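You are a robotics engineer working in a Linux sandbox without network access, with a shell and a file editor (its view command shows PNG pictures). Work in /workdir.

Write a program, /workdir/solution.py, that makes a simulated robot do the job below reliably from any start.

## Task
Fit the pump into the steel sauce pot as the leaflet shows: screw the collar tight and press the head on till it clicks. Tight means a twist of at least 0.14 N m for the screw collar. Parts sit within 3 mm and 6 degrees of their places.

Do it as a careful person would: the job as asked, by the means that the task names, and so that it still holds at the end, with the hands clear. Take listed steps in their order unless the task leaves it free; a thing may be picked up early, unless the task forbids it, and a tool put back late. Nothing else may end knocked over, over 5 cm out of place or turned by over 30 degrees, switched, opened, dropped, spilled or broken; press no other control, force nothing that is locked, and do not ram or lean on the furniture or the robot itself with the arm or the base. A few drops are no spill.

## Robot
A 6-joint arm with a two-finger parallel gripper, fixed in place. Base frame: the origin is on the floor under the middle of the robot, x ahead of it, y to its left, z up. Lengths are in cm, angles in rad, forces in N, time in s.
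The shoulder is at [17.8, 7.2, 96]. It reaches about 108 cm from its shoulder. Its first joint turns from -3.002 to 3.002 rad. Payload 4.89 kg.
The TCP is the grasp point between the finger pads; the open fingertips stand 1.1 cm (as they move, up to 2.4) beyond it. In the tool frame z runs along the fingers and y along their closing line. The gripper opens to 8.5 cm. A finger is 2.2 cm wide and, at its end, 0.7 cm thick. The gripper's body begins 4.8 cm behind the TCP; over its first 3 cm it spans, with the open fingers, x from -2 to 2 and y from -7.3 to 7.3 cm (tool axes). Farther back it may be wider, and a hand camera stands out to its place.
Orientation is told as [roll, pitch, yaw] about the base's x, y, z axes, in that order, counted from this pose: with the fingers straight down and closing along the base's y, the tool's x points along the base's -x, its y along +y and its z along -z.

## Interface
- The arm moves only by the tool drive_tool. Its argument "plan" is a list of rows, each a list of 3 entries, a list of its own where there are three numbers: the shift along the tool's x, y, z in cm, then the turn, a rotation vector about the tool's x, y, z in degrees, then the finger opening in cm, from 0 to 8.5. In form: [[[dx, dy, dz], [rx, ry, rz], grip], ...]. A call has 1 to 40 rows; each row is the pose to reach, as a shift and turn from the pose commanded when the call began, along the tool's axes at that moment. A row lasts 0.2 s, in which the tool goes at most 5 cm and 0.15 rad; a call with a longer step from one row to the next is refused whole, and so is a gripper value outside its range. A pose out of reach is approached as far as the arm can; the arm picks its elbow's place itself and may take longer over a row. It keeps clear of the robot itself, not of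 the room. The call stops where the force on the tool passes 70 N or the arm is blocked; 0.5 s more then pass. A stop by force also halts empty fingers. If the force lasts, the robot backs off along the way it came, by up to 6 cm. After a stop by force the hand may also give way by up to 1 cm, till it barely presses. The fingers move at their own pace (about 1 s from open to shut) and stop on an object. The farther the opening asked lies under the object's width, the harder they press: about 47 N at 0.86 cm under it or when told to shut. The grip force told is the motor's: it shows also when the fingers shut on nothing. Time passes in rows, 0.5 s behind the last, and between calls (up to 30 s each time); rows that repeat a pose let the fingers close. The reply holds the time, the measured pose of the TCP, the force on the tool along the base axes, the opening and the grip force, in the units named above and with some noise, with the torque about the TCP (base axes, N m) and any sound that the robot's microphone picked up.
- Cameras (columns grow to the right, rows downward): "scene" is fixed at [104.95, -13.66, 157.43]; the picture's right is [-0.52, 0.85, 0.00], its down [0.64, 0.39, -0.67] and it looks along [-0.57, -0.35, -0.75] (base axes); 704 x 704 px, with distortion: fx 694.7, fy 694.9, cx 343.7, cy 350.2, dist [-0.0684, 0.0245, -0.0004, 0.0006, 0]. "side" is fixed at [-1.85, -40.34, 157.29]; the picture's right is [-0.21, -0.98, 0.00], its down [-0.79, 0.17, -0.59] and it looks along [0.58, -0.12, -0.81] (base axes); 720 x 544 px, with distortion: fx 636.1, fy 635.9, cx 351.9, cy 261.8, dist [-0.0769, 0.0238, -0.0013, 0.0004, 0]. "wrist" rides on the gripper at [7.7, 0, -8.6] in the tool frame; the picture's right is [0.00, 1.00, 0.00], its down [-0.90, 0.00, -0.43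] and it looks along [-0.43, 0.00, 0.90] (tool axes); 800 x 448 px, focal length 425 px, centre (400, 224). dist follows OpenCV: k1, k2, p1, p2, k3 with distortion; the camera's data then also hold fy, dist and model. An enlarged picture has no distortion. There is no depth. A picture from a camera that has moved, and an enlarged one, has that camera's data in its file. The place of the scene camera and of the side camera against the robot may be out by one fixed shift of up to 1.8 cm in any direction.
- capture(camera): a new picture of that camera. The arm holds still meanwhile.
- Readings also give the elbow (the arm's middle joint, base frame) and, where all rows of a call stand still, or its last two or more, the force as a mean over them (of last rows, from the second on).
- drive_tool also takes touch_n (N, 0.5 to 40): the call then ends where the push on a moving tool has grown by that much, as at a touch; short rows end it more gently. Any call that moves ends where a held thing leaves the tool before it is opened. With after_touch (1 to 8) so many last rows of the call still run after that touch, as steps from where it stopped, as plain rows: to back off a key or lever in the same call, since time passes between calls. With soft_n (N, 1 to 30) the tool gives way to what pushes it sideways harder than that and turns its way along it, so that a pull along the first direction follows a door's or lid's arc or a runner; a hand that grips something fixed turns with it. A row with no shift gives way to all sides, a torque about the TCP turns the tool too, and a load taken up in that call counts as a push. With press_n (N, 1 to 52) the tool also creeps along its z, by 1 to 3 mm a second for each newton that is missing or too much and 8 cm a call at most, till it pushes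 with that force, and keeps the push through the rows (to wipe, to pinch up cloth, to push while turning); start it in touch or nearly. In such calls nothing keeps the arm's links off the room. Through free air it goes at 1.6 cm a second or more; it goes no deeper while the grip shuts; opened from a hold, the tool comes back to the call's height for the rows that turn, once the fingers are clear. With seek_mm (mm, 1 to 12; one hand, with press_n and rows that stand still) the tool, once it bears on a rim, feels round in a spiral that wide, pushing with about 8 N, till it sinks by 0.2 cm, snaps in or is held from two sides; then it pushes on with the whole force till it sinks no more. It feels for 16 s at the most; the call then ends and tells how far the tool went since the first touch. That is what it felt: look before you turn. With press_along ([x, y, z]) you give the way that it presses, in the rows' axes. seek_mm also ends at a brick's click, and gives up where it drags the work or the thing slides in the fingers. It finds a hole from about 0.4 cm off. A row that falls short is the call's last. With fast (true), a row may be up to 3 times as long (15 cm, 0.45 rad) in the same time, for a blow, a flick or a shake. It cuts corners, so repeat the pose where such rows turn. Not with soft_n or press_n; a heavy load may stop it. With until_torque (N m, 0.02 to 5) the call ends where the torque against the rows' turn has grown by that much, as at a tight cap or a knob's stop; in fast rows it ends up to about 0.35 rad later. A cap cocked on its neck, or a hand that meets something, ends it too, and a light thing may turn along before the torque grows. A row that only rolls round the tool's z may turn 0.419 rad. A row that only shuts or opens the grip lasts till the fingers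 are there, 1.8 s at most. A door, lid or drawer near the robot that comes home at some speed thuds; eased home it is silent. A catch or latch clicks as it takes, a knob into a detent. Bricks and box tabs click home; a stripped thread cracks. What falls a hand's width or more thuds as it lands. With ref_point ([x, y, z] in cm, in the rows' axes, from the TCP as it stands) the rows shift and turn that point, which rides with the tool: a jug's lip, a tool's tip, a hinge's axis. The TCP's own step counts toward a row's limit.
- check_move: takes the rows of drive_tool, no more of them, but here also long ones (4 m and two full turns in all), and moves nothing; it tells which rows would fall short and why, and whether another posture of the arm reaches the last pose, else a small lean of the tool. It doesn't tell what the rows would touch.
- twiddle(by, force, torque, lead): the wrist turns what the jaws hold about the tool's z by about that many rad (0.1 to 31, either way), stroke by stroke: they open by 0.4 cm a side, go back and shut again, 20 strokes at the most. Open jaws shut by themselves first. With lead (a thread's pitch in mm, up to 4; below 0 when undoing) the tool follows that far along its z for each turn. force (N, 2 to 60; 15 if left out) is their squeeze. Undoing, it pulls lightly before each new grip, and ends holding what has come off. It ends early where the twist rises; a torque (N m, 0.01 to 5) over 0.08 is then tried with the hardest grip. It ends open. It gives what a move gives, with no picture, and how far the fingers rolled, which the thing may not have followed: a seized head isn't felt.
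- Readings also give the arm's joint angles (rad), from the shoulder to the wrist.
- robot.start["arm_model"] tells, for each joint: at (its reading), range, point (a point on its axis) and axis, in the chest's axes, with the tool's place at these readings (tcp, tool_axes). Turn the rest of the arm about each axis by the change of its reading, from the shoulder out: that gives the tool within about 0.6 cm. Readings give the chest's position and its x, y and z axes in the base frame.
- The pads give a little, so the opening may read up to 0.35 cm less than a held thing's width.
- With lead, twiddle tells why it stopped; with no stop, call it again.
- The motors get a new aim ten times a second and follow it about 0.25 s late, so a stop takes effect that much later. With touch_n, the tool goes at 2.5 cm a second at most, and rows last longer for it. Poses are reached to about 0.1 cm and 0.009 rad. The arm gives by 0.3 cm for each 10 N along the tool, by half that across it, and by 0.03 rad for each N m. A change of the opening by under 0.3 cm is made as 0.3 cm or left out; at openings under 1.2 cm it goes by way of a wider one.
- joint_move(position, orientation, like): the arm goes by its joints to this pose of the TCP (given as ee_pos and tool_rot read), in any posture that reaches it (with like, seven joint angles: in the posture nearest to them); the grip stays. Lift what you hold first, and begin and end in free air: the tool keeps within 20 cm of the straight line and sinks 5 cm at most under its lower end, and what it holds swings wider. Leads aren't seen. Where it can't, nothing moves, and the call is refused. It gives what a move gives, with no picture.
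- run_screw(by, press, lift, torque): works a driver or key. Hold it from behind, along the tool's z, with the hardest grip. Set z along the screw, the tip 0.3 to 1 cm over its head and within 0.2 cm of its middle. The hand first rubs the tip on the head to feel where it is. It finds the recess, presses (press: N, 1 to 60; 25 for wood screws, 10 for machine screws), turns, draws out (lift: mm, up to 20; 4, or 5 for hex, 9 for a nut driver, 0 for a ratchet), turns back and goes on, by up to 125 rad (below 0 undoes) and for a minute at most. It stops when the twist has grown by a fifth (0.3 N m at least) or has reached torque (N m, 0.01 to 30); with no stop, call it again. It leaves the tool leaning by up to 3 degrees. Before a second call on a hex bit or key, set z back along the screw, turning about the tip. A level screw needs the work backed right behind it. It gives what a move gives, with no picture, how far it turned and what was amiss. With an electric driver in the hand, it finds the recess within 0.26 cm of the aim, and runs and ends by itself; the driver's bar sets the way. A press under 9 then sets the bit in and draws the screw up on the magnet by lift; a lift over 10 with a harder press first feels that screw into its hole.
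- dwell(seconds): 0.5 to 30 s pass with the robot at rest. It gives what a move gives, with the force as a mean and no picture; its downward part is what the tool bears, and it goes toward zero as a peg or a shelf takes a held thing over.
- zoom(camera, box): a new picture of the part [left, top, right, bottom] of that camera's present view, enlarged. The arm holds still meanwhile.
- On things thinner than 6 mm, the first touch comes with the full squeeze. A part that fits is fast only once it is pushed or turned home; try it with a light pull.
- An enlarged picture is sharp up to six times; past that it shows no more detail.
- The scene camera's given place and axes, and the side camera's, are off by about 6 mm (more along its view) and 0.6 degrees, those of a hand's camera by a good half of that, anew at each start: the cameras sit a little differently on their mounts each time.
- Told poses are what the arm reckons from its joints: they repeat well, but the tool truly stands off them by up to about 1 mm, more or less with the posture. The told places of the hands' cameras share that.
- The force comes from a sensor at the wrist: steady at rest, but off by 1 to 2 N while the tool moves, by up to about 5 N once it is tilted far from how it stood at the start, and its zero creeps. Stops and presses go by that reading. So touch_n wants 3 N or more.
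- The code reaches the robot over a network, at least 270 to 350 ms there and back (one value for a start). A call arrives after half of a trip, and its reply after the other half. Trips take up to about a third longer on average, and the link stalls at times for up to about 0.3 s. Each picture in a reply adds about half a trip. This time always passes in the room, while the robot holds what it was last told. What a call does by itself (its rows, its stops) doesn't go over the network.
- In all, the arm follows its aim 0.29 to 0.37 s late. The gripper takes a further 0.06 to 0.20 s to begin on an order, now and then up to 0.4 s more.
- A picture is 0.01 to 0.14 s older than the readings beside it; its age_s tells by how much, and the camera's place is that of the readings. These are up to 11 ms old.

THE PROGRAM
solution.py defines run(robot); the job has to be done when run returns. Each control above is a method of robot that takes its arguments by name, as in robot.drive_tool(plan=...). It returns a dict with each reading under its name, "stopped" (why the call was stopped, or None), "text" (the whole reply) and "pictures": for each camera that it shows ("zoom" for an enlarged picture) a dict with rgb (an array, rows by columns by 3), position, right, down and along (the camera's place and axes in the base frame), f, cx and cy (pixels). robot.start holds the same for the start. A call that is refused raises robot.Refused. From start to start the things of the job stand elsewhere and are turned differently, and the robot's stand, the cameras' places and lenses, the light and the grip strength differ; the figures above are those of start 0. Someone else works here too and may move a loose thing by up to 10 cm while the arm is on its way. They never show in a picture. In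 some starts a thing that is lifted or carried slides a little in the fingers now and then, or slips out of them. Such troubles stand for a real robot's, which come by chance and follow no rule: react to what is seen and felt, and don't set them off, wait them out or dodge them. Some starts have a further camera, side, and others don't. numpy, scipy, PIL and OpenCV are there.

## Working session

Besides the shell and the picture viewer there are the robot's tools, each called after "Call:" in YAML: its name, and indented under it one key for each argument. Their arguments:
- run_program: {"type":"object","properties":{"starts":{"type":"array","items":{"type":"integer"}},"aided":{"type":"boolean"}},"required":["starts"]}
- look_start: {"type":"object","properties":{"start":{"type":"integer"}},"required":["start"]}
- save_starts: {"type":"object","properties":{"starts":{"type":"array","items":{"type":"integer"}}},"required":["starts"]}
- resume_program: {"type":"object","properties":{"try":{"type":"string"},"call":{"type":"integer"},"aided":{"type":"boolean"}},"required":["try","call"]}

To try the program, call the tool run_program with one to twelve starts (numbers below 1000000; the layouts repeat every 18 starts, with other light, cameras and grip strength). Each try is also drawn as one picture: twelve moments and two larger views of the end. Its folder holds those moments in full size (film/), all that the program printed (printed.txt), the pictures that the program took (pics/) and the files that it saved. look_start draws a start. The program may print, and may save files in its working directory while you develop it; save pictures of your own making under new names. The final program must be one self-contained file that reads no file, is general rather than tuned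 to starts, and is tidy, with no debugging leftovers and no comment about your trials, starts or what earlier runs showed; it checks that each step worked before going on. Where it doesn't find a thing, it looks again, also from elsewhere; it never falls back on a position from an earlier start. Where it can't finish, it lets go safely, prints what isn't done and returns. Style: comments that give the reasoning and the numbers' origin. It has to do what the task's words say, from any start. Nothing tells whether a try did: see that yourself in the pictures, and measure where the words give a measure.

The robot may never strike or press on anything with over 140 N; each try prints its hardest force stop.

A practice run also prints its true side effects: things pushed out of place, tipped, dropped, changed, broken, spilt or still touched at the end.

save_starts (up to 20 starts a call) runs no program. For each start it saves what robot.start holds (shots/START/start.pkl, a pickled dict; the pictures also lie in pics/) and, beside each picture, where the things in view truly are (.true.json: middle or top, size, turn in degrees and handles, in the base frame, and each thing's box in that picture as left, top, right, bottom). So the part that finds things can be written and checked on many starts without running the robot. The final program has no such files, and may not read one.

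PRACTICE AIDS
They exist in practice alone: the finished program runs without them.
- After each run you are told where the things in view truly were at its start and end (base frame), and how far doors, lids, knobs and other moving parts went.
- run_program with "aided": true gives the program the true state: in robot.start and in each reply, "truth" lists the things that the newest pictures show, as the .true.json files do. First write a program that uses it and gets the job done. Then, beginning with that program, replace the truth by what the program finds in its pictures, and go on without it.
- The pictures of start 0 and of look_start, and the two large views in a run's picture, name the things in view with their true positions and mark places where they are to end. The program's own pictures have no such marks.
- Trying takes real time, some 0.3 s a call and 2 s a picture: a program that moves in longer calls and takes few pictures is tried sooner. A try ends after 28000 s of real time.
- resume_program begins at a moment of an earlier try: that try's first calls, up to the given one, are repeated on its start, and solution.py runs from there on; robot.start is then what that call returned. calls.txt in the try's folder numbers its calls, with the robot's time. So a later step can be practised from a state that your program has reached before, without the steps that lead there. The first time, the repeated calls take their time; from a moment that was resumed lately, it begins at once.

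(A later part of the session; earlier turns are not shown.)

```bash
cd /workdir && cat src/40* src/50*
```

```text
# --------------------------------------------------------------------------------------
# The arm.
# --------------------------------------------------------------------------------------

class Setback(Exception):
    """A step didn't work out; it is worth looking again and trying anew."""


class Arm:
    """Kinematics with the elbow up and the wrist unflipped, as the arm starts. The lengths
    (cm) are those between the axes of robot.start["arm_model"]."""

    UPPER, FORE, WRIST, SIDE, TOOL = 42.5, 39.2, 10.0, 13.4, 24.2
    LINK_RADIUS = 6.0

    def __init__(self, start):
        model = start["arm_model"]
        self.shoulder = np.add(start["chest position"], model["point"][0])
        self.limits = np.array([span for span in model["range"] if span[1] > span[0]])

    def joints(self, tool):
        """Joint angles for tool poses; NaN where out of reach, near a joint's end or with the
        elbow nearly straight."""
        x, z = tool[..., :3, 0], tool[..., :3, 2]
        wrist = tool[..., :3, 3] - self.TOOL * z - self.shoulder
        with np.errstate(invalid="ignore"):
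            base = (np.arctan2(wrist[..., 1], wrist[..., 0])
                    - np.arcsin(self.SIDE / norm(wrist[..., :2])))
            out, side = heading(base), heading(base + np.pi / 2)
            dip = np.arctan2(-(z * out).sum(-1), -z[..., 2])
            far = (wrist * out).sum(-1) - self.WRIST * np.cos(dip)
            high = wrist[..., 2] + self.WRIST * np.sin(dip)
            bend = np.arccos((far ** 2 + high ** 2 - self.UPPER ** 2 - self.FORE ** 2)
                             / (2 * self.UPPER * self.FORE))
        lift = np.arctan2(far, high) - np.arctan2(self.FORE * np.sin(bend),
                                                  self.UPPER + self.FORE * np.cos(bend))
        unrolled = -heading(base, np.pi / 2 + dip)
        roll = np.arctan2((x * np.cross(z, unrolled)).sum(-1), (x * unrolled).sum(-1))
        joints = np.stack([base, lift, bend, lift + bend - dip, angle_between(z, side), roll], -1)
        inside = (joints > self.limits[:, 0] + 0.05) & (joints < self.limits[:, 1] - 0.05)
        return np.where((inside.all(-1) & (bend > 0.2))[..., None], joints, np.nan)

    def chain(self, joints):
        """Elbow, end of the forearm, wrist centre and the tool's pose at these angles."""
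        base, lift, bend, pitch, swing, roll = np.moveaxis(joints, -1, 0)
        dip, side = lift + bend - pitch, heading(base + np.pi / 2)
        elbow = self.shoulder + self.UPPER * heading(base, lift)
        forearm = elbow + self.FORE * heading(base, lift + bend)
        link = heading(base, np.pi / 2 + dip)
        wrist = forearm + self.SIDE * side + self.WRIST * link
        z = np.cos(swing)[..., None] * side - np.sin(swing)[..., None] * heading(base, dip)
        y = np.sin(roll)[..., None] * link - np.cos(roll)[..., None] * np.cross(z, link)
        return elbow, forearm, wrist, frame_of_axes(y, z, wrist + self.TOOL * z)

    def pose(self, joints):
        return self.chain(joints)[3]

    def links(self, joints):
        """Centres of balls of LINK_RADIUS that cover the forearm and the wrist."""
        elbow, forearm, wrist, tool = self.chain(joints)
        side, z = heading(joints[..., 0] + np.pi / 2), tool[..., :3, 2]
        return np.stack([elbow + share * (forearm - elbow) for share in np.linspace(0.2, 1, 6)]
                        + [forearm + 0.5 * self.SIDE * side, forearm + self.SIDE * side,
                           wrist, wrist + 5 * z], -2)

    def out_from_shoulder(self, point):
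        """(azimuth, distance) of a point from the first joint's axis."""
        offset = (point - self.shoulder)[..., :2]
        return np.arctan2(offset[..., 1], offset[..., 0]), norm(offset)


DOWN = turn([0, np.pi, 0])
ROW_SHIFT, ROW_TURN = 4.5, 0.135     # a tenth under what a row may do


def eased(count):
    """Shares of a way, from rest to rest; the largest step is 1.3 times the mean."""
    time = np.linspace(0, 1, count + 1)
    speeds = ramp(np.minimum(time[1:] + time[:-1], 2 - time[1:] - time[:-1]), 0, 0.45)
    return np.cumsum(speeds) / speeds.sum()


def straight(start, goal, shares):
    poses = start @ turn(np.multiply.outer(shares, turn_of(invert(start) @ goal)))
    poses[:, :3, 3] += np.multiply.outer(shares, (goal - start)[:3, 3])
    return poses


def rows_needed(poses, pace=ROW_SHIFT):
    """How many rows each step between these poses takes at least."""
    steps = invert(poses[:-1]) @ poses[1:]
    return np.maximum(norm(steps[:, :3, 3]) / pace, norm(turn_of(steps)) / ROW_TURN)


class Hand:
    """The robot's calls in terms of poses, and what the hand holds."""

    def __init__(self, robot):
        self.robot, self.arm = robot, Arm(robot.start)
        self.order, self.heard = OPEN, ""
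        self.part = self.hold = self.held_width = None    # hold: the part's pose in the tool frame
        self.note(robot.start)
        self.eye = Eye(robot.start["pictures"]["wrist"], self.pose)

    def note(self, reply):
        rotation = Rotation.from_euler("xyz", reply["tool_rot"]).as_matrix()
        self.pose = frame(rotation, reply["ee_pos"]) @ DOWN
        self.joints = np.delete(reply["joint angles"], 2)     # the third is a dummy
        self.opening, self.stopped = reply["gripper_width"], reply.get("stopped")
        self.force = np.array(reply.get("mean force", reply["ft_force"]))
        self.torque = np.array(reply["ft_torque"])
        self.heard += str(reply.get("heard") or "")

    def follow(self, poses, **guards):
        """Drive through the poses, one a row. True if nothing stopped it."""
        for first in range(0, len(poses), 40):
            steps = invert(poses[first - 1] if first else self.pose) @ poses[first:first + 40]
            plan = [[step[:3, 3].tolist(), np.degrees(turn_of(step)).tolist(), float(self.order)]
                    for step in steps]
            self.note(self.robot.drive_tool(plan=plan, **guards))
            if self.stopped:
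                break
        self.check_hold()
        return not self.stopped

    def check_hold(self):
        """The fingers are told 0.9 cm under the width, so they close up on a lost part."""
        if self.part and self.opening < self.held_width - 0.45:
            part = self.part
            part.pose, self.part = self.pose @ self.hold, None
            raise Setback(f"the {part.name} slipped out of the fingers")

    def line(self, goal, pace=3.0, **guards):
        count = int(1.35 * rows_needed(np.array([self.pose, goal]), pace)[0]) + 1
        return self.follow(straight(self.pose, goal, np.r_[eased(count), 1]), **guards)

    def land(self, goal):
        """A line, and a second one for what the joints' play has left over."""
        if self.line(goal) and norm((self.pose - goal)[:3, 3]) > 0.04:
            self.line(goal)

    def feel(self, goal, careful=()):
        """A line that ends at a touch of 4 N, just clear of the noise; True if it did. As a
        stop comes 0.3 s late, it creeps near the `careful` distances before the goal."""
        length = norm((goal - self.pose)[:3, 3])
        done = [0.0]
        while done[-1] < length:
            slow = any(-0.6 < length - done[-1] - place < 0.8 for place in careful)
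            done.append(done[-1] + (0.16 if slow else 0.45))
        shares = np.minimum(np.r_[done[1:], length] / max(length, 1e-3), 1)
        return not self.follow(straight(self.pose, goal, shares), touch_n=4.0)

    def sweep(self, joints):
        """Along a close row of joint angles, easing in and out."""
        run = np.r_[0, np.cumsum(rows_needed(self.arm.pose(joints)) + 1e-6)]
        stations = np.r_[eased(int(1.35 * run[-1]) + 2), 1] * run[-1]
        path = np.stack([np.interp(stations, run, angles) for angles in joints.T], -1)
        if not self.follow(self.arm.pose(path)):
            raise Setback(f"the arm was stopped on its way ({self.stopped})")

    def fingers(self, opening):
        self.order = np.clip(opening, 0, OPEN)
        self.follow(np.array([self.pose] * 2))

    def release(self, opening):
        self.part.pose, self.part = self.pose @ self.hold, None
        self.fingers(opening)

    def view(self, point=None, radius=None):
        """A picture; with a point and a radius, enlarged to that ball (six times at most)."""
        if point is None:
            picture = self.robot.capture(camera="wrist")["pictures"]["wrist"]
        else:
            size = np.array(self.eye.shape[::-1])
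            local = carry(invert(self.pose @ self.eye.mount), point)
            half = np.clip(self.eye.f * radius / local[2] / size[1], 1 / 12, 0.5) * size
            centre = np.clip(self.eye.f * local[:2] / local[2] + size / 2, half, size - half)
            box = np.round(np.r_[centre - half, centre + half]).astype(int).tolist()
            picture = self.robot.zoom(camera="wrist", box=box)["pictures"]["zoom"]
        carried = self.part.hulls(self.pose @ self.hold) if self.part else ()
        return View(self.eye, picture, self.pose, self.opening, carried)


# --------------------------------------------------------------------------------------
# The room: what stands where, and how much space that leaves.
# --------------------------------------------------------------------------------------

class Clutter:
    """All that isn't modelled (leaflets, other people's things, walls), as a height map of
    1 cm cells. A ray that ends on bare table has passed through empty space; whatever hides
    the table from every view is taken to be as tall as the rays allow."""

    SPAN = 85
    LEVELS = np.arange(0, 30, 2.0)     # the tallest thing on the table, a leaflet, is 26.5 cm

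    def __init__(self, arm, centre, table):
        self.arm, self.corner = arm, np.r_[centre[:2] - self.SPAN, table]
        self.count = 2 * self.SPAN
        rows, columns = np.mgrid[:self.count, :self.count]
        self.cells = self.corner + np.stack([columns, rows, 0 * rows], -1)
        self.clear = np.zeros((len(self.LEVELS), self.count, self.count), bool)
        self.bare, self.seen = np.zeros((2, self.count, self.count), bool)
        self.field = self.inset = None

    def carve(self, view, known):
        table = ((blur(view.paint["table"], 1.5) > 0.5) & view.free).astype(np.uint8)
        _, labels, sizes, _ = cv2.connectedComponentsWithStats(table)
        table *= sizes[labels, cv2.CC_STAT_AREA] > 3000      # not the leaflet's blue boxes
        modelled = view.mask([hull for thing in known for hull in thing.hulls(thing.pose)])
        empty = np.maximum(table, cv2.dilate(modelled, disc(21))) * view.free
        empty = cv2.erode(cv2.morphologyEx(empty, cv2.MORPH_CLOSE, disc(7)), disc(5))
        self.bare |= view.plan(table, self.corner, self.count, 1) > 0
        well_inside = cv2.erode(view.free.astype(np.uint8), disc(25), borderValue=0)
        self.seen |= view.plan(well_inside, self.corner, self.count, 1) > 0
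        for clear, level in zip(self.clear, self.LEVELS):
            if self.corner[2] + level < view.camera[2, 3] - 3:
                clear |= view.plan(empty, self.corner + level * UP, self.count, 1) > 0
        self.field = self.inset = None

    def table_inset(self, points):
        """How far inside the table's outline (the hull of all bare cells) the points lie."""
        if self.inset is None:
            cells = np.argwhere(ndimage.binary_opening(self.bare, iterations=2))[:, ::-1]
            top = fill(self.bare.shape, [cells] if len(cells) else [])
            self.inset = ndimage.distance_transform_edt(top) - ndimage.distance_transform_edt(1 - top)
        return self.look_up(self.inset, (points - self.corner)[..., 1::-1])

    @staticmethod
    def look_up(grid, indices):
        return ndimage.map_coordinates(grid, np.moveaxis(indices, -1, 0), order=1, mode="nearest")

    def distance(self, points):
        if self.field is None:
            inset = self.table_inset(self.cells)
            height = np.where(self.clear[0], -1, (~self.clear * self.LEVELS[:, None, None]).max(0))
            # Gaps between the pictures are taken to be like what lies next to them.
            nearest = ndimage.distance_transform_edt(~self.seen, return_indices=True)[1]
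            height = np.where(inset > 0, np.minimum(height, height[tuple(nearest)]), height)
            # Far beyond the table there may be a wall; between it and the robot there is floor.
            height[inset < -14] = 100
            azimuth, reach = self.arm.out_from_shoulder(self.cells)
            sector, edge = (np.degrees(azimuth) // 2).astype(int), np.full(180, np.inf)
            np.minimum.at(edge, sector[self.bare], reach[self.bare])
            between = fill(inset.shape, [np.argwhere((reach < 45) | (inset > 0))[:, ::-1]]) > 0
            height[between & ((inset < 2.5) | (reach < edge[sector] + 4))] = -1
            solid = np.arange(0, 60, 2.0)[:, None, None] <= height
            self.field = (ndimage.distance_transform_edt(~solid, (2, 1, 1))
                          - ndimage.distance_transform_edt(solid, (2, 1, 1)) - 0.5)
        return self.look_up(self.field, (points - self.corner)[..., ::-1] / [2, 1, 1])


class Room:
    def __init__(self, hand):
        self.hand, self.arm = hand, hand.arm
        self.pot, self.stand, self.parts = make_pot(), make_stand(), make_parts()
        self.table = self.clutter = None

    def things(self, *without):
        """Those whose place is known, but for the held one and those named."""
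        return [thing for thing in (self.pot, self.stand, *self.parts) if thing.pose is not None
                and thing is not self.hand.part and thing not in without]

    def place_pot(self, pose):
        """What is fitted goes along with the pot."""
        for part in self.parts:
            if part.fitted:
                part.pose = shift((pose - self.pot.pose)[:3, 3]) @ part.pose
        self.pot.pose = pose

    def seat_of(self, part):
        return shift(self.pot.pose[:3, 3] + part.seat * UP)

    def distance(self, points, without=()):
        """From the points to the modelled things, up to 10 cm."""
        nearest = np.full(points.shape[:-1], 10.0)
        for thing in self.things(*without):
            close = norm(points - thing.centre) < thing.size + 10
            nearest[close] = np.minimum(nearest[close], thing.distance(points[close], thing.pose))
        return nearest

    def clearance(self, tools, opening, without=(), load=None, flat=1.0):
        """The least gap (cm) round hand, arm and load (points in the tool frame) at each tool
        pose; -inf out of reach. The gap over the table, which is known best, counts `flat` times."""
        joints = self.arm.joints(tools)
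        reached = np.isfinite(joints).all(-1)
        gaps = np.full(len(tools), -np.inf)
        tools, joints = tools[reached], joints[reached]
        fine, coarse = hand_points(round(float(opening), 1))
        fine = fine if load is None else np.r_[fine, load]
        least = np.full(len(tools), 10.0)
        # The coarse points lie 2.2 cm apart, so a thin stem may come 0.7 cm nearer than they tell.
        for points, slack in ((carry(tools, fine), 0), (carry(tools, coarse), 0.7),
                              (self.arm.links(joints), Arm.LINK_RADIUS)):
            if self.clutter and len(tools):
                gap = np.minimum(self.distance(points, without), self.clutter.distance(points))
                over = flat * (points[..., 2] - self.table - slack)
                least = np.minimum(least, np.minimum(gap - slack, over).min(-1))
        gaps[reached] = least
        return gaps

    def load(self):
        hand = self.hand
        return carry(hand.hold, hand.part.corners[::6]) if hand.part else None

    def route(self, goal, opening):
        """Joint angles along a clear way to the goal: direct, or lifted as little as will do."""
        start, best = self.hand.pose, (-np.inf, None)
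        ends = np.array([start, goal])
        inward = -heading(self.arm.out_from_shoulder(ends[:, :3, 3])[0])
        first = self.hand.joints
        for rise, pull in itertools.product((0, 4, 8, 13, 19, 26, 35), (0, 0.4, 0.8)):
            if pull and not rise:
                continue
            lifts = np.maximum(ends[:, 2, 3].min() + rise - ends[:, 2, 3], rise / 3)
            above = shift(lifts[:, None] * (UP + pull * inward)) @ ends
            stops = np.r_[[first], self.arm.joints(np.r_[above, [goal]])]
            if not rise:
                stops = stops[[0, 3]]
            if not np.isfinite(stops).all():
                continue
            path = np.concatenate([np.linspace(a, b, int(abs(b - a).max() / 0.06 + abs(b - a)[:3].max() / 0.025) + 2)
                                   for a, b in zip(stops, stops[1:])])
            tools = self.arm.pose(path)
            gaps = self.clearance(tools, opening, load=self.load())
            gaps[~np.isfinite(gaps)] = 0 if rise else -1
            # 2 cm on the way; next to the ends no more than they have themselves.
            away = norm(tools[:, None, :3, 3] - ends[:, :3, 3])
            spare = (gaps - np.minimum((gaps[[0, -1]] - 0.25 + 0.15 * away).min(1), 2.0)).min()
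            if spare >= 0:
                return path
            best = max(best, (spare, path), key=lambda entry: entry[0])
        if best[0] < -1.2:
            raise Setback("there is no clear way for the arm")
        return best[1]

    def go(self, goal, opening=None):
        hand = self.hand
        opening = hand.opening if opening is None else opening
        path = self.route(goal, max(opening, hand.opening))
        if not hand.part:
            hand.order = opening
        hand.sweep(path)

    def viewpoint(self, points, distance, preference, without=(), yaw=0.0, side=0):
        """A tool pose from which the camera sees the points, at about that distance.
        preference(tools, directions from the points to the camera) gives each a cost;
        side puts the points in the picture's left (-1), middle or right (1)."""
        hand, target = self.hand, np.mean(points, 0)
        # The fingers fill the picture's lower third, and a held part its middle.
        aims = unit([[0.45 * each, -0.14, 1] for each in ((-1, 1) if hand.part else (side,))])
        grid = np.array(list(itertools.product(
            circle_steps(16), np.radians([-50, -35, -15, 0, 15, 30]), np.radians([-25, 0, 25]),
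            (1, 1.3, 1.7), range(len(aims)))))
        tools = spin(yaw + grid[:, 0]) @ DOWN @ turn(np.c_[grid[:, 2], -grid[:, 1], 0 * grid[:, 0]])
        cameras = tools @ hand.eye.mount
        directions = -np.einsum("nij,nj->ni", cameras[:, :3, :3], aims[grid[:, 4].astype(int)])
        places = target + directions * distance * grid[:, 3:4]
        tools[:, :3, 3] = places - cameras[:, :3, 3]
        costs = (preference(tools, directions) + 1.2 * (grid[:, 3] - 1)
                 + 0.12 * abs(self.arm.joints(tools) - hand.joints).max(1))
        order = [k for k in np.argsort(costs) if np.isfinite(costs[k]) and directions[k, 2] > 0.45]
        best = (np.inf, None)
        for first in range(0, len(order), 30):
            batch = order[first:first + 30]
            if costs[batch[0]] > best[0]:
                break
            gaps = self.clearance(tools[batch], hand.opening if hand.part else OPEN, load=self.load())
            rays = (points[:, None] + np.linspace(0.08, 1, 16)[:, None]
                    * (places[batch][:, None, None] - points[:, None]))
            hidden = np.minimum(self.distance(rays, without), self.clutter.distance(rays) + 1).min(-1) < 0.1
            totals = np.where(gaps > 1.5, costs[batch] + 2 * hidden.mean(1) + 0.2 * ramp(-gaps, -4, -1.5), np.inf)
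            best = min(best, (totals.min(), tools[batch[totals.argmin()]]), key=lambda entry: entry[0])
        if best[1] is None:
            raise Setback("there is no room for the camera")
        return best[1]

    def free_spots(self, part):
        """Two places on bare table to lay the part: roomy, well within reach, off the edge."""
        cells = self.clutter.cells[self.clutter.bare][::3]
        reach = self.arm.out_from_shoulder(cells)[1]
        space = np.min([self.clutter.distance(cells + 2 * UP), self.clutter.table_inset(cells)]
                       + [thing.distance(cells + UP, thing.pose) for thing in self.things(part)], 0)
        merit = (np.minimum(space, 13) - 0.3 * np.maximum(abs(reach - 62) - 12, 0)
                 - 0.04 * norm(cells - part.centre))
        first = cells[merit.argmax()]
        return first, cells[(merit - 100 * (norm(cells - first) < 9)).argmax()]
```

```bash
cd /workdir && cat src/60* src/70*
```

```text
# --------------------------------------------------------------------------------------
# Planning how to take a part, and how to bring it into the pot or back onto the table.
# --------------------------------------------------------------------------------------

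MOST_TILT = np.radians(57)     # beyond this the wrist comes down to the table
STANDOFF, LIFT = 5.0, 3.0
FINGER_PLAY, LEAST_PLAY = 1.3, 0.6     # how much wider than a part the fingers come down

# The part's pose, the tool's pose in the part's frame, the width there and the fingers' play.
Pick = collections.namedtuple("Pick", "pose grasp width play")


def tilt_of(tools):
    return angle_between(tools[..., :3, 2], -UP)


def backed(tools, distance):
    return tools @ shift([0, 0, -distance])


def raised(poses, height):
    return shift(height * UP) @ poses


def fits_round(part, tools, opening):
    """The gap between the part and the hand at these tool poses in the part's frame."""
    skin = part.distance(carry(tools, np.concatenate(hand_points(round(opening, 1)))), np.eye(4))
    corners = carry(invert(tools), part.corners)
    return np.min([skin.min(1)] + [box.distance(corners).min(1) for box in finger_boxes(opening)], 0)


@functools.lru_cache(maxsize=None)
def grasps_of(part):
    """Tool poses in the part's frame, the width at each, its slant and a merit.
    The pads close across the axis; the slant is the approach's angle from the part's top.
    A lying part is taken at about 45 degrees, so the hand leans 45 degrees the other way
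    when the part is upright, and no second grip is needed."""
    tools, rows = [], []
    for (rank, (radius, bottom, top, reach)), degrees, aside, flip in itertools.product(
            enumerate(part.grips), (0, 12, 25, 36, 45, 54, 70, 90, 100, 110, 126, 135, 155, 180),
            (-0.8, -0.5, -0.3, 0, 0.15, 0.3, 0.45), (1, -1)):
        slant, width = np.radians(degrees), 2 * radius
        corner = reach - bottom + PAD_HALF_WIDTH * np.sin(slant)
        level = np.interp(degrees, (60, 61, 119, 120),
                          (bottom + corner, (bottom + top) / 2, (bottom + top) / 2, top - corner))
        tips = frame_of_axes([0, flip, 0], -heading(0, slant), (aside, 0, level))
        x, _, z = carry(invert(tips), np.arange(bottom + 0.05, top, 0.1)[:, None] * UP).T
        # The length of the axis between the pads; less is counted close to their edges.
        between = ramp(-abs(x), -PAD_HALF_WIDTH, -0.6) * ramp(-z, 0, 0.3) * (-z < PAD_LENGTH)
        contact = 0.1 * between.sum()
        if contact < 0.35:
            continue
        around = spin(circle_steps(36)) @ backed(tips, fingertip(width))
        unlike = around[:1] if part.lathed else around
        clear = np.full(len(around), True) & (fits_round(part, unlike, width + 0.15) > 0)
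        for back in (0, 1, 2.5):
            clear &= fits_round(part, backed(unlike, back), width + FINGER_PLAY) > 0.12
        # The camera measures best from beside the part's free end, and with the spout toward it.
        merit = (min(contact, 1.6) - 0.6 * slant - 0.4 * rank - 0.2 * abs(aside) * np.cos(slant) ** 2
                 - 1.5 * np.maximum(around[:, 2, 0], 0) + 0.6 * (not part.lathed) * around[:, 0, 0])
        tools.append(around[clear])
        rows += [(width, slant, each) for each in merit[clear]]
    return np.concatenate(tools), *np.transpose(rows)


def like_poses(part, pose):
    """The poses in which the part looks as in this one: round parts with their x upward, so
    that the grasps include the most upright, and the spring either way round."""
    poses = [pose]
    if part.name == "spring":
        poses.append(pose @ shift(2 * part.middle) @ DOWN)
    if part.lathed:
        poses = [each @ spin(np.arctan2(each[2, 1], each[2, 0])) for each in poses]
    return poses


class Planner:
    def __init__(self, room):
        self.room, self.hand, self.arm = room, room.hand, room.arm

    def strain(self, tools):
        """A cost for the arm's way there, for a nearly straight elbow and a wrist near its end."""
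        joints = self.arm.joints(tools)
        cost = (0.1 * abs(joints - self.hand.joints).max(-1) + ramp(-joints[..., 2], -0.6, -0.2)
                + 0.6 * ramp(abs(joints[..., 5]), 2.5, 3.0))
        return np.where(np.isfinite(cost), cost, np.inf)

    def picks(self, part, pose, most_slant, play):
        """Clear grasps of the part lying so, with the fingers `play` wider; the best first."""
        grasps, widths, slants, merits = grasps_of(part)
        poses = np.array(like_poses(part, pose))
        which, index = np.divmod(np.arange(len(poses) * len(grasps)), len(grasps))
        tools = poses[which] @ grasps[index]
        merit = merits[index] - 0.6 * tilt_of(tools) - self.strain(tools)
        merit[(tilt_of(tools) > MOST_TILT) | (slants[index] > most_slant)] = -np.inf
        order = [k for k in np.argsort(-merit) if np.isfinite(merit[k])]
        ready = []
        for first in range(0, len(order), 60):
            batch = np.array(order[first:first + 60])
            for width in set(widths[index[batch]]):
                left = batch[widths[index[batch]] == width]
                gaps = np.full(len(left), 1.5)
                for back, lift, wider in ((0, 0, play), (0, 0, 0), (0, LIFT, 0), (2, 0, play),
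                                          (STANDOFF, 0, play)):
                    moved = raised(backed(tools[left], back), lift)
                    gaps = np.minimum(gaps, self.room.clearance(moved, width + wider, [part], flat=2.5))
                    left, gaps = left[gaps > 0.2], gaps[gaps > 0.2]
                ready += zip(merit[left] + 1.2 * np.sqrt(gaps), left)
            # Room adds 1.5 at most, so these can't be outdone by any grasp still unchecked.
            bound = merit[order[first + 60]] + 1.5 if first + 60 < len(order) else -np.inf
            ready.sort()
            while ready and ready[-1][0] >= bound:
                k = ready.pop()[1]
                yield Pick(poses[which[k]], grasps[index[k]], widths[index[k]], play)

    def release_height(self, part, hold, width):
        """How low the held part's origin goes: till it bears, or as far as the fingers let."""
        if part.landing is not None:
            return part.landing
        lowest = carry(invert(hold), hand_points(round(width, 1))[0])[:, 2].min()
        return part.entry + 0.2 - lowest

    def insertion(self, part, hold, width, wanted=None):
        """The yaw at which the part, held so, can best be set into the pot; None if at none."""
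        low = self.release_height(part, hold, width)
        if low > part.entry - 0.85 and part.landing is None:
            return None
        yaws = circle_steps(36) + (wanted or 0)
        tools = shift(self.room.pot.pose[:3, 3]) @ spin(yaws) @ invert(hold)
        if tilt_of(tools[0]) > MOST_TILT + 0.15:
            return None
        ends = raised(tools, min(low, part.seat) if part.name == "head" else low), raised(tools, part.entry + 1)
        near = np.min([self.room.clearance(end, width + FINGER_PLAY, [part]) for end in ends], 0)
        around = np.min([self.room.clearance(end, width + FINGER_PLAY, (self.room.pot, *self.room.parts))
                         for end in (*ends, backed(ends[0], STANDOFF))], 0)
        costs = self.strain(ends[0]) + self.strain(ends[1]) + 2 * ramp(-around, -4, 0)
        if wanted is not None:
            costs += 3 * (yaws != yaws[0])
        costs[(near < 0.05) | (around < 0.3)] = np.inf
        return yaws[costs.argmin()] if np.isfinite(costs.min()) else None

    def direct_pick(self, part, pose):
        """A grasp with which the part can go straight into the pot, or None."""
        for pick in itertools.islice(self.picks(part, pose, np.radians(55), FINGER_PLAY), 40):
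            if self.insertion(part, invert(pick.grasp), pick.width) is not None:
                return pick
        return None

    def layings(self, part, hold, width):
        """Poses on free table in which the held part can be let go, the most upright first,
        then those with its top toward the robot."""
        found = []
        for rest, spot in itertools.product(part.rests, self.room.free_spots(part)):
            rolled = rest @ spin(circle_steps(72 if part.lathed else 1))
            rest = rolled[tilt_of(rolled @ invert(hold)).argmin()]
            poses = shift(spot) @ spin(circle_steps(12)) @ rest
            tools = poses @ invert(hold)
            if tilt_of(tools[0]) < MOST_TILT:
                gaps = np.min([self.room.clearance(end, width + FINGER_PLAY, [part], flat=10)
                               for end in (tools, raised(tools, LIFT), backed(tools, STANDOFF))], 0)
                outward = poses[:, :3, 2] @ heading(self.arm.out_from_shoulder(spot)[0])
                costs = self.strain(tools) + outward - 4 * rest[2, 2] + ramp(-gaps, -2, 0)
                found += zip(costs[gaps > 0.2], poses[gaps > 0.2])
        return [pose for _, pose in sorted(found, key=lambda entry: entry[0])]

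    def better_laying(self, part, hold, width):
        """Where to lay the held part so that it can be taken directly, or is at least more upright."""
        poses = self.layings(part, hold, width)
        for pose in poses[:3]:
            if self.direct_pick(part, pose):
                return pose
        return poses[0] if poses and poses[0][2, 2] > part.pose[2, 2] + 0.6 else None

    def shifting_pick(self, part):
        """For a part out of reach, hemmed in or upside down: a grasp to lay it better with."""
        tried = set()
        for play in (FINGER_PLAY, LEAST_PLAY):
            for pick in itertools.islice(self.picks(part, part.pose, np.pi, play), 600):
                kind = round(pick.grasp[2, 2], 2), pick.grasp[2, 0] > 0, pick.width
                if kind not in tried:
                    tried.add(kind)
                    if self.better_laying(part, invert(pick.grasp), pick.width) is not None:
                        return pick
        return None

# --------------------------------------------------------------------------------------
# Looking for things.
# --------------------------------------------------------------------------------------

# Camera places for a survey: azimuth from the work's middle, distance from the first joint,
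# lean outward (rad). At 48 cm over the table each view spans about 90 x 45 cm.
SURVEY = [(0.0, 48, 0.3), (-0.33, 46, 0.3), (-0.25, 69, 0.3), (0.28, 69, 0.3), (0.35, 46, 0.3)]
WIDER_SURVEY = [(0.7, 50, 0.2), (0.5, 72, 0.4), (0.03, 76, 0.4), (0.0, 66, -0.1),
                (-0.5, 72, 0.4), (-0.7, 50, 0.2)]
SURVEY_HEIGHT = 26            # over the shoulder: the fingers stay 10 cm over a leaflet
TABLE_BELOW_SHOULDER = 22     # about; the pot gives the table's height exactly
FOUND = 0.55                  # true poses meet 0.7 or more of their edges, wrong ones under 0.45
LOOSE = freedom((0.4, 0.4, 0.5), (0.1, 0.1, 0.12))
LEVEL = freedom((0.3, 0.3, 0), (0, 0, 0.06))


class Scout:
    """Keeps the room's picture of things true."""

    def __init__(self, room, start):
        self.room, self.hand, self.arm = room, room.hand, room.arm
        # The scene camera is aimed at the work; that tells where to begin.
        scene = camera_pose(start["pictures"]["scene"])
        drop = self.arm.shoulder[2] - TABLE_BELOW_SHOULDER - scene[2, 3]
        self.middle = scene[:3, 3] + scene[:3, 2] * drop / scene[2, 2]
        self.label = None

    def overviews(self, pattern):
        views = []
        for azimuth, distance, lean in pattern:
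            azimuth += self.arm.out_from_shoulder(self.middle)[0]
            camera = frame_of_axes(heading(azimuth, np.pi / 2 - lean), heading(azimuth, np.pi - lean),
                                   self.arm.shoulder + distance * heading(azimuth) + SURVEY_HEIGHT * UP)
            tool = camera @ invert(self.hand.eye.mount)
            if self.room.clearance(tool[None], OPEN, load=self.room.load())[0] > 1:
                self.room.go(tool, None if self.hand.part else OPEN)
                views.append(self.hand.view())
        return views

    def look(self, points, distance, preference, without=(), radius=None, **placing):
        tool = self.room.viewpoint(points, distance, preference, without, **placing)
        self.room.go(tool, None if self.hand.part else OPEN)
        if radius:
            return self.hand.view(np.mean(points, 0), radius)
        view = self.hand.view()
        self.room.clutter.carve(view, self.room.things())
        return view

    @staticmethod
    def anew(views, point, slope=0.5):
        """A preference for that slope and a direction 50 degrees from those of the views."""
        def cost(_, directions):
            apart = [angle_between(directions, view.camera[:3, 3] - point) for view in views]
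            return (1.5 * abs(angle_between(directions, UP) - slope)
                    + 3 * (0.9 - np.min(apart + [np.full(len(directions), 0.9)], 0)))
        return cost

    @staticmethod
    def from_side(azimuth, slope):
        """A preference for that direction, with the hand upright."""
        return lambda tools, directions: (3 * angle_between(directions, heading(azimuth, slope))
                                          + tilt_of(tools))

    def chart(self, views):
        room = self.room
        room.clutter = Clutter(self.arm, self.middle, room.table)
        for view in views:
            room.clutter.carve(view, room.things())

    def begin(self):
        """Survey the table, find the pot, and by it the table's height and the camera's error."""
        room, views = self.room, []
        self.hand.line(raised(self.hand.pose, 10))
        for pattern in (SURVEY, WIDER_SURVEY):
            views += self.overviews(pattern)
            self.hand.eye.learn_table(views)
            heights = self.middle[2] + POT_SHOULDER + np.arange(-8.0, 9.0)
            for foot in find_pots(views, heights, self.middle, 55)[:3]:
                room.table, room.pot.pose = foot[2], shift(foot)
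                self.chart(views)
                if self.calibrate(views):
                    return self.take_stock(views)
        raise Setback("the pot wasn't found")

    def calibrate(self, overviews):
        """The pot's rims from all round, near and far and in all parts of the picture, fix both
        its place and the camera's mount (said to be out by 3 mm and 0.4 degrees), to 0.3 mm."""
        room, eye, pot = self.room, self.hand.eye, self.room.pot
        top = pot.pose[:3, 3] + NECK_TOP * UP
        inward = self.arm.out_from_shoulder(top)[0] + np.pi
        views = [self.look(top[None], distance, self.from_side(inward + azimuth, slope), [pot], side=side)
                 for azimuth, slope, distance, side in (
                     (2.5, 0.3, 20, -1), (1.5, 0.7, 29, 0), (0.5, 0.4, 21, 1),
                     (-0.5, 0.7, 28, -1), (-1.5, 0.3, 20, 0), (-2.5, 0.6, 27, 1))]
        fit = Fit(pot, pot.pose, views, freedom((0.5, 0.5, 0.8)), reach=1.5,
                  lens=freedom([0.35] * 3, [0.007] * 3))
        if fit.quality < FOUND:
            return False
        eye.error = eye.error @ fit.error
        room.table, pot.pose = fit.pose[2, 3], fit.pose
        self.label = find_label(views, pot.pose[:3, 3])[0]
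        self.chart(overviews + views)
        return True

    def take_stock(self, views):
        """Find the stand and the loose parts in these overviews, the plainest first."""
        room = self.room
        barrel, spring, plunger, collar, head = room.parts
        loose = [part for part in (collar, head, barrel, plunger, spring)
                 if not part.fitted and part is not self.hand.part]
        for thing in [room.stand] + loose:
            thing.pose = None
        self.chart(views)
        on_table = lambda places: room.clutter.table_inset(places) > -2.5
        for _, poses in find(room.stand, views, room.table, on_table, room.things())[:1]:
            self.measure(room.stand, poses, views)
        for part in loose:
            found = find(part, views, room.table, on_table, room.things(room.stand))
            part.leads = [poses[0] for _, poses in found[:3]]
            part.pose = part.leads[0] if found and found[0][0] > 0.55 else None
        self.chart(views)

    def survey(self, wider):
        views = self.overviews(SURVEY + WIDER_SURVEY * wider)
        if not self.sight_pot(views):
            self.refind_pot(views)
        self.take_stock(views)

    def measure(self, thing, guesses, views):
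        """Take the best fit from these guesses as the thing's pose, if it is good enough."""
        room, others = self.room, self.room.things(thing)
        if thing is room.stand:
            # Its plate looks alike end for end; the posts tell.
            fit = max((Fit(thing, guess @ spin(yaw), views, LEVEL, others)
                       for guess in guesses for yaw in (0, np.pi)), key=lambda fit: fit.weight)
        else:
            fit = max((Fit(thing, guess, views, LOOSE, others) for guess in guesses),
                      key=lambda fit: fit.weight)
            # Most things lie flat on the table or the stand, which is surer than any picture.
            for rest, level in itertools.product(thing.rests, (0, PLATE_TOP)):
                flat = self.laid_flat(thing, fit.pose, rest, room.table + level)
                if flat is not None:
                    laid = Fit(thing, flat, views, LEVEL, others, reach=0.5)
                    if laid.quality > fit.quality - 0.1:
                        fit = laid
                        break
        if fit.quality > FOUND:
            thing.pose = fit.pose
        return fit.quality > FOUND

    @staticmethod
    def laid_flat(thing, pose, rest, level):
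        """The pose turned into that rest on that level; None if it is far from it."""
        down = -rest[2, :3]
        if thing.lathed:
            down = carry(spin(np.arctan2(-pose[2, 1], -pose[2, 0]) - np.arctan2(down[1], down[0])), down)
        centre = carry(pose, thing.middle)
        flat = shift(centre) @ aligning(pose[:3, :3] @ down, -UP) @ shift(-centre) @ pose
        lift = level - carry(flat, thing.corners)[:, 2].min()
        askew = angle_between(pose[:3, :3] @ down, -UP)
        return raised(flat, lift) if abs(lift) < 0.4 and askew * thing.size < 0.35 else None

    def search_near(self, thing, place, views):
        """Candidates within 13 cm: someone may have moved it by 10."""
        return find(thing, views, self.room.table, lambda places: norm((places - place)[:, :2]) < 13,
                    self.room.things(thing, self.room.stand))

    def examine(self, part, guess):
        """Measure a part from two sides, following it if it isn't where it was."""
        views = []
        for _ in range(4):
            centre = carry(guess, part.middle)
            views.append(self.look(part.landmarks(guess), 20 + part.size,
                                   self.anew(views[-1:], centre), [part]))
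            found = self.search_near(part, centre, views[-2:]) or self.search_near(part, centre, views[-1:])
            if len(views) > 1 and any(self.measure(part, poses, views[-2:]) for _, poses in found[:2]):
                self.check_neighbours(part, views[-2:])
                return True
            if found:
                guess = found[0][1][0]
            elif len(views) > 1:
                break
        part.pose = None
        return False

    def check_neighbours(self, part, views):
        """The fingers will pass close to what lies round the part, so measure that too."""
        room = self.room
        for thing in room.things(part, room.pot):
            in_view = all(view.read(view.free, view.pixels(thing.centre)) for view in views)
            if in_view and norm(thing.centre - part.centre) < thing.size + 14 and not getattr(thing, "fitted", False):
                if not self.measure(thing, [thing.pose], views):
                    any(self.measure(thing, poses, views)
                        for _, poses in self.search_near(thing, thing.centre, views)[:1])
        top = room.pot.pose[:3, 3] + POT_SHOULDER * UP
        if any(view.read(view.free, view.pixels(top + ring(POT_RADIUS, 0))).mean() > 0.8 for view in views):
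            if not self.sight_pot(views[-1:]) and not self.sight_pot(views[:1]):
                self.refind_pot(views)

    def locate(self, part):
        """Where it was last, then the other likely places, then a new and a wider survey."""
        for effort in range(3):
            if effort:
                self.survey(wider=effort > 1)
            guesses = [] if part.pose is None else [part.pose]
            guesses += [lead for lead in part.leads if lead is not part.pose]
            part.leads = []
            if any(self.examine(part, guess) for guess in guesses):
                return
        raise Setback(f"the {part.name} wasn't found")

    def sight_pot(self, views, within=1.5):
        """Measure the pot; True if it stands within so far of where it did."""
        room = self.room
        fit = Fit(room.pot, room.pot.pose, views, freedom((0.3, 0.3, 0)), room.things(room.pot))
        if fit.quality < FOUND - 0.1 or norm((fit.pose - room.pot.pose)[:3, 3]) > within:
            return False
        room.place_pot(fit.pose)
        return True

    def refind_pot(self, views):
        """The pot has been moved: look for it in these views, then from high above."""
        room = self.room
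        old = room.pot.pose
        for _ in range(3):
            for foot in find_pots(views, [room.table + POT_SHOULDER], old[:3, 3], 22)[:2]:
                room.place_pot(shift(foot))
                if self.sight_pot(views[-2:]):
                    return
            room.place_pot(old)
            top = old[:3, 3] + POT_SHOULDER * UP
            views = [self.look(top[None], 36, self.anew(views[-1:], top, 0.3), room.things())]
        raise Setback("the pot is gone from its place")

    def measure_label(self):
        """The label's direction, from where it was last seen or else from other sides."""
        pot, views = self.room.pot, []
        for other_side in (0, 2.1, -2.1, 0, 0):
            foot = pot.pose[:3, 3]
            azimuth = self.label + other_side
            wall = foot + (POT_RADIUS + 0.3) * heading(azimuth + np.array([-0.6, 0, 0.6])) + 6.5 * UP
            views.append(self.look(wall, 25, self.from_side(azimuth, 0.9)))
            if not self.sight_pot(views[-1:]):
                self.refind_pot(views[-1:])
                views = views[-1:]
            azimuth, sure = find_label(views, pot.pose[:3, 3])
            if sure or len(views) > 2:
                self.label = azimuth
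            if sure:
                return
        raise Setback("the pot's label wasn't found")
```

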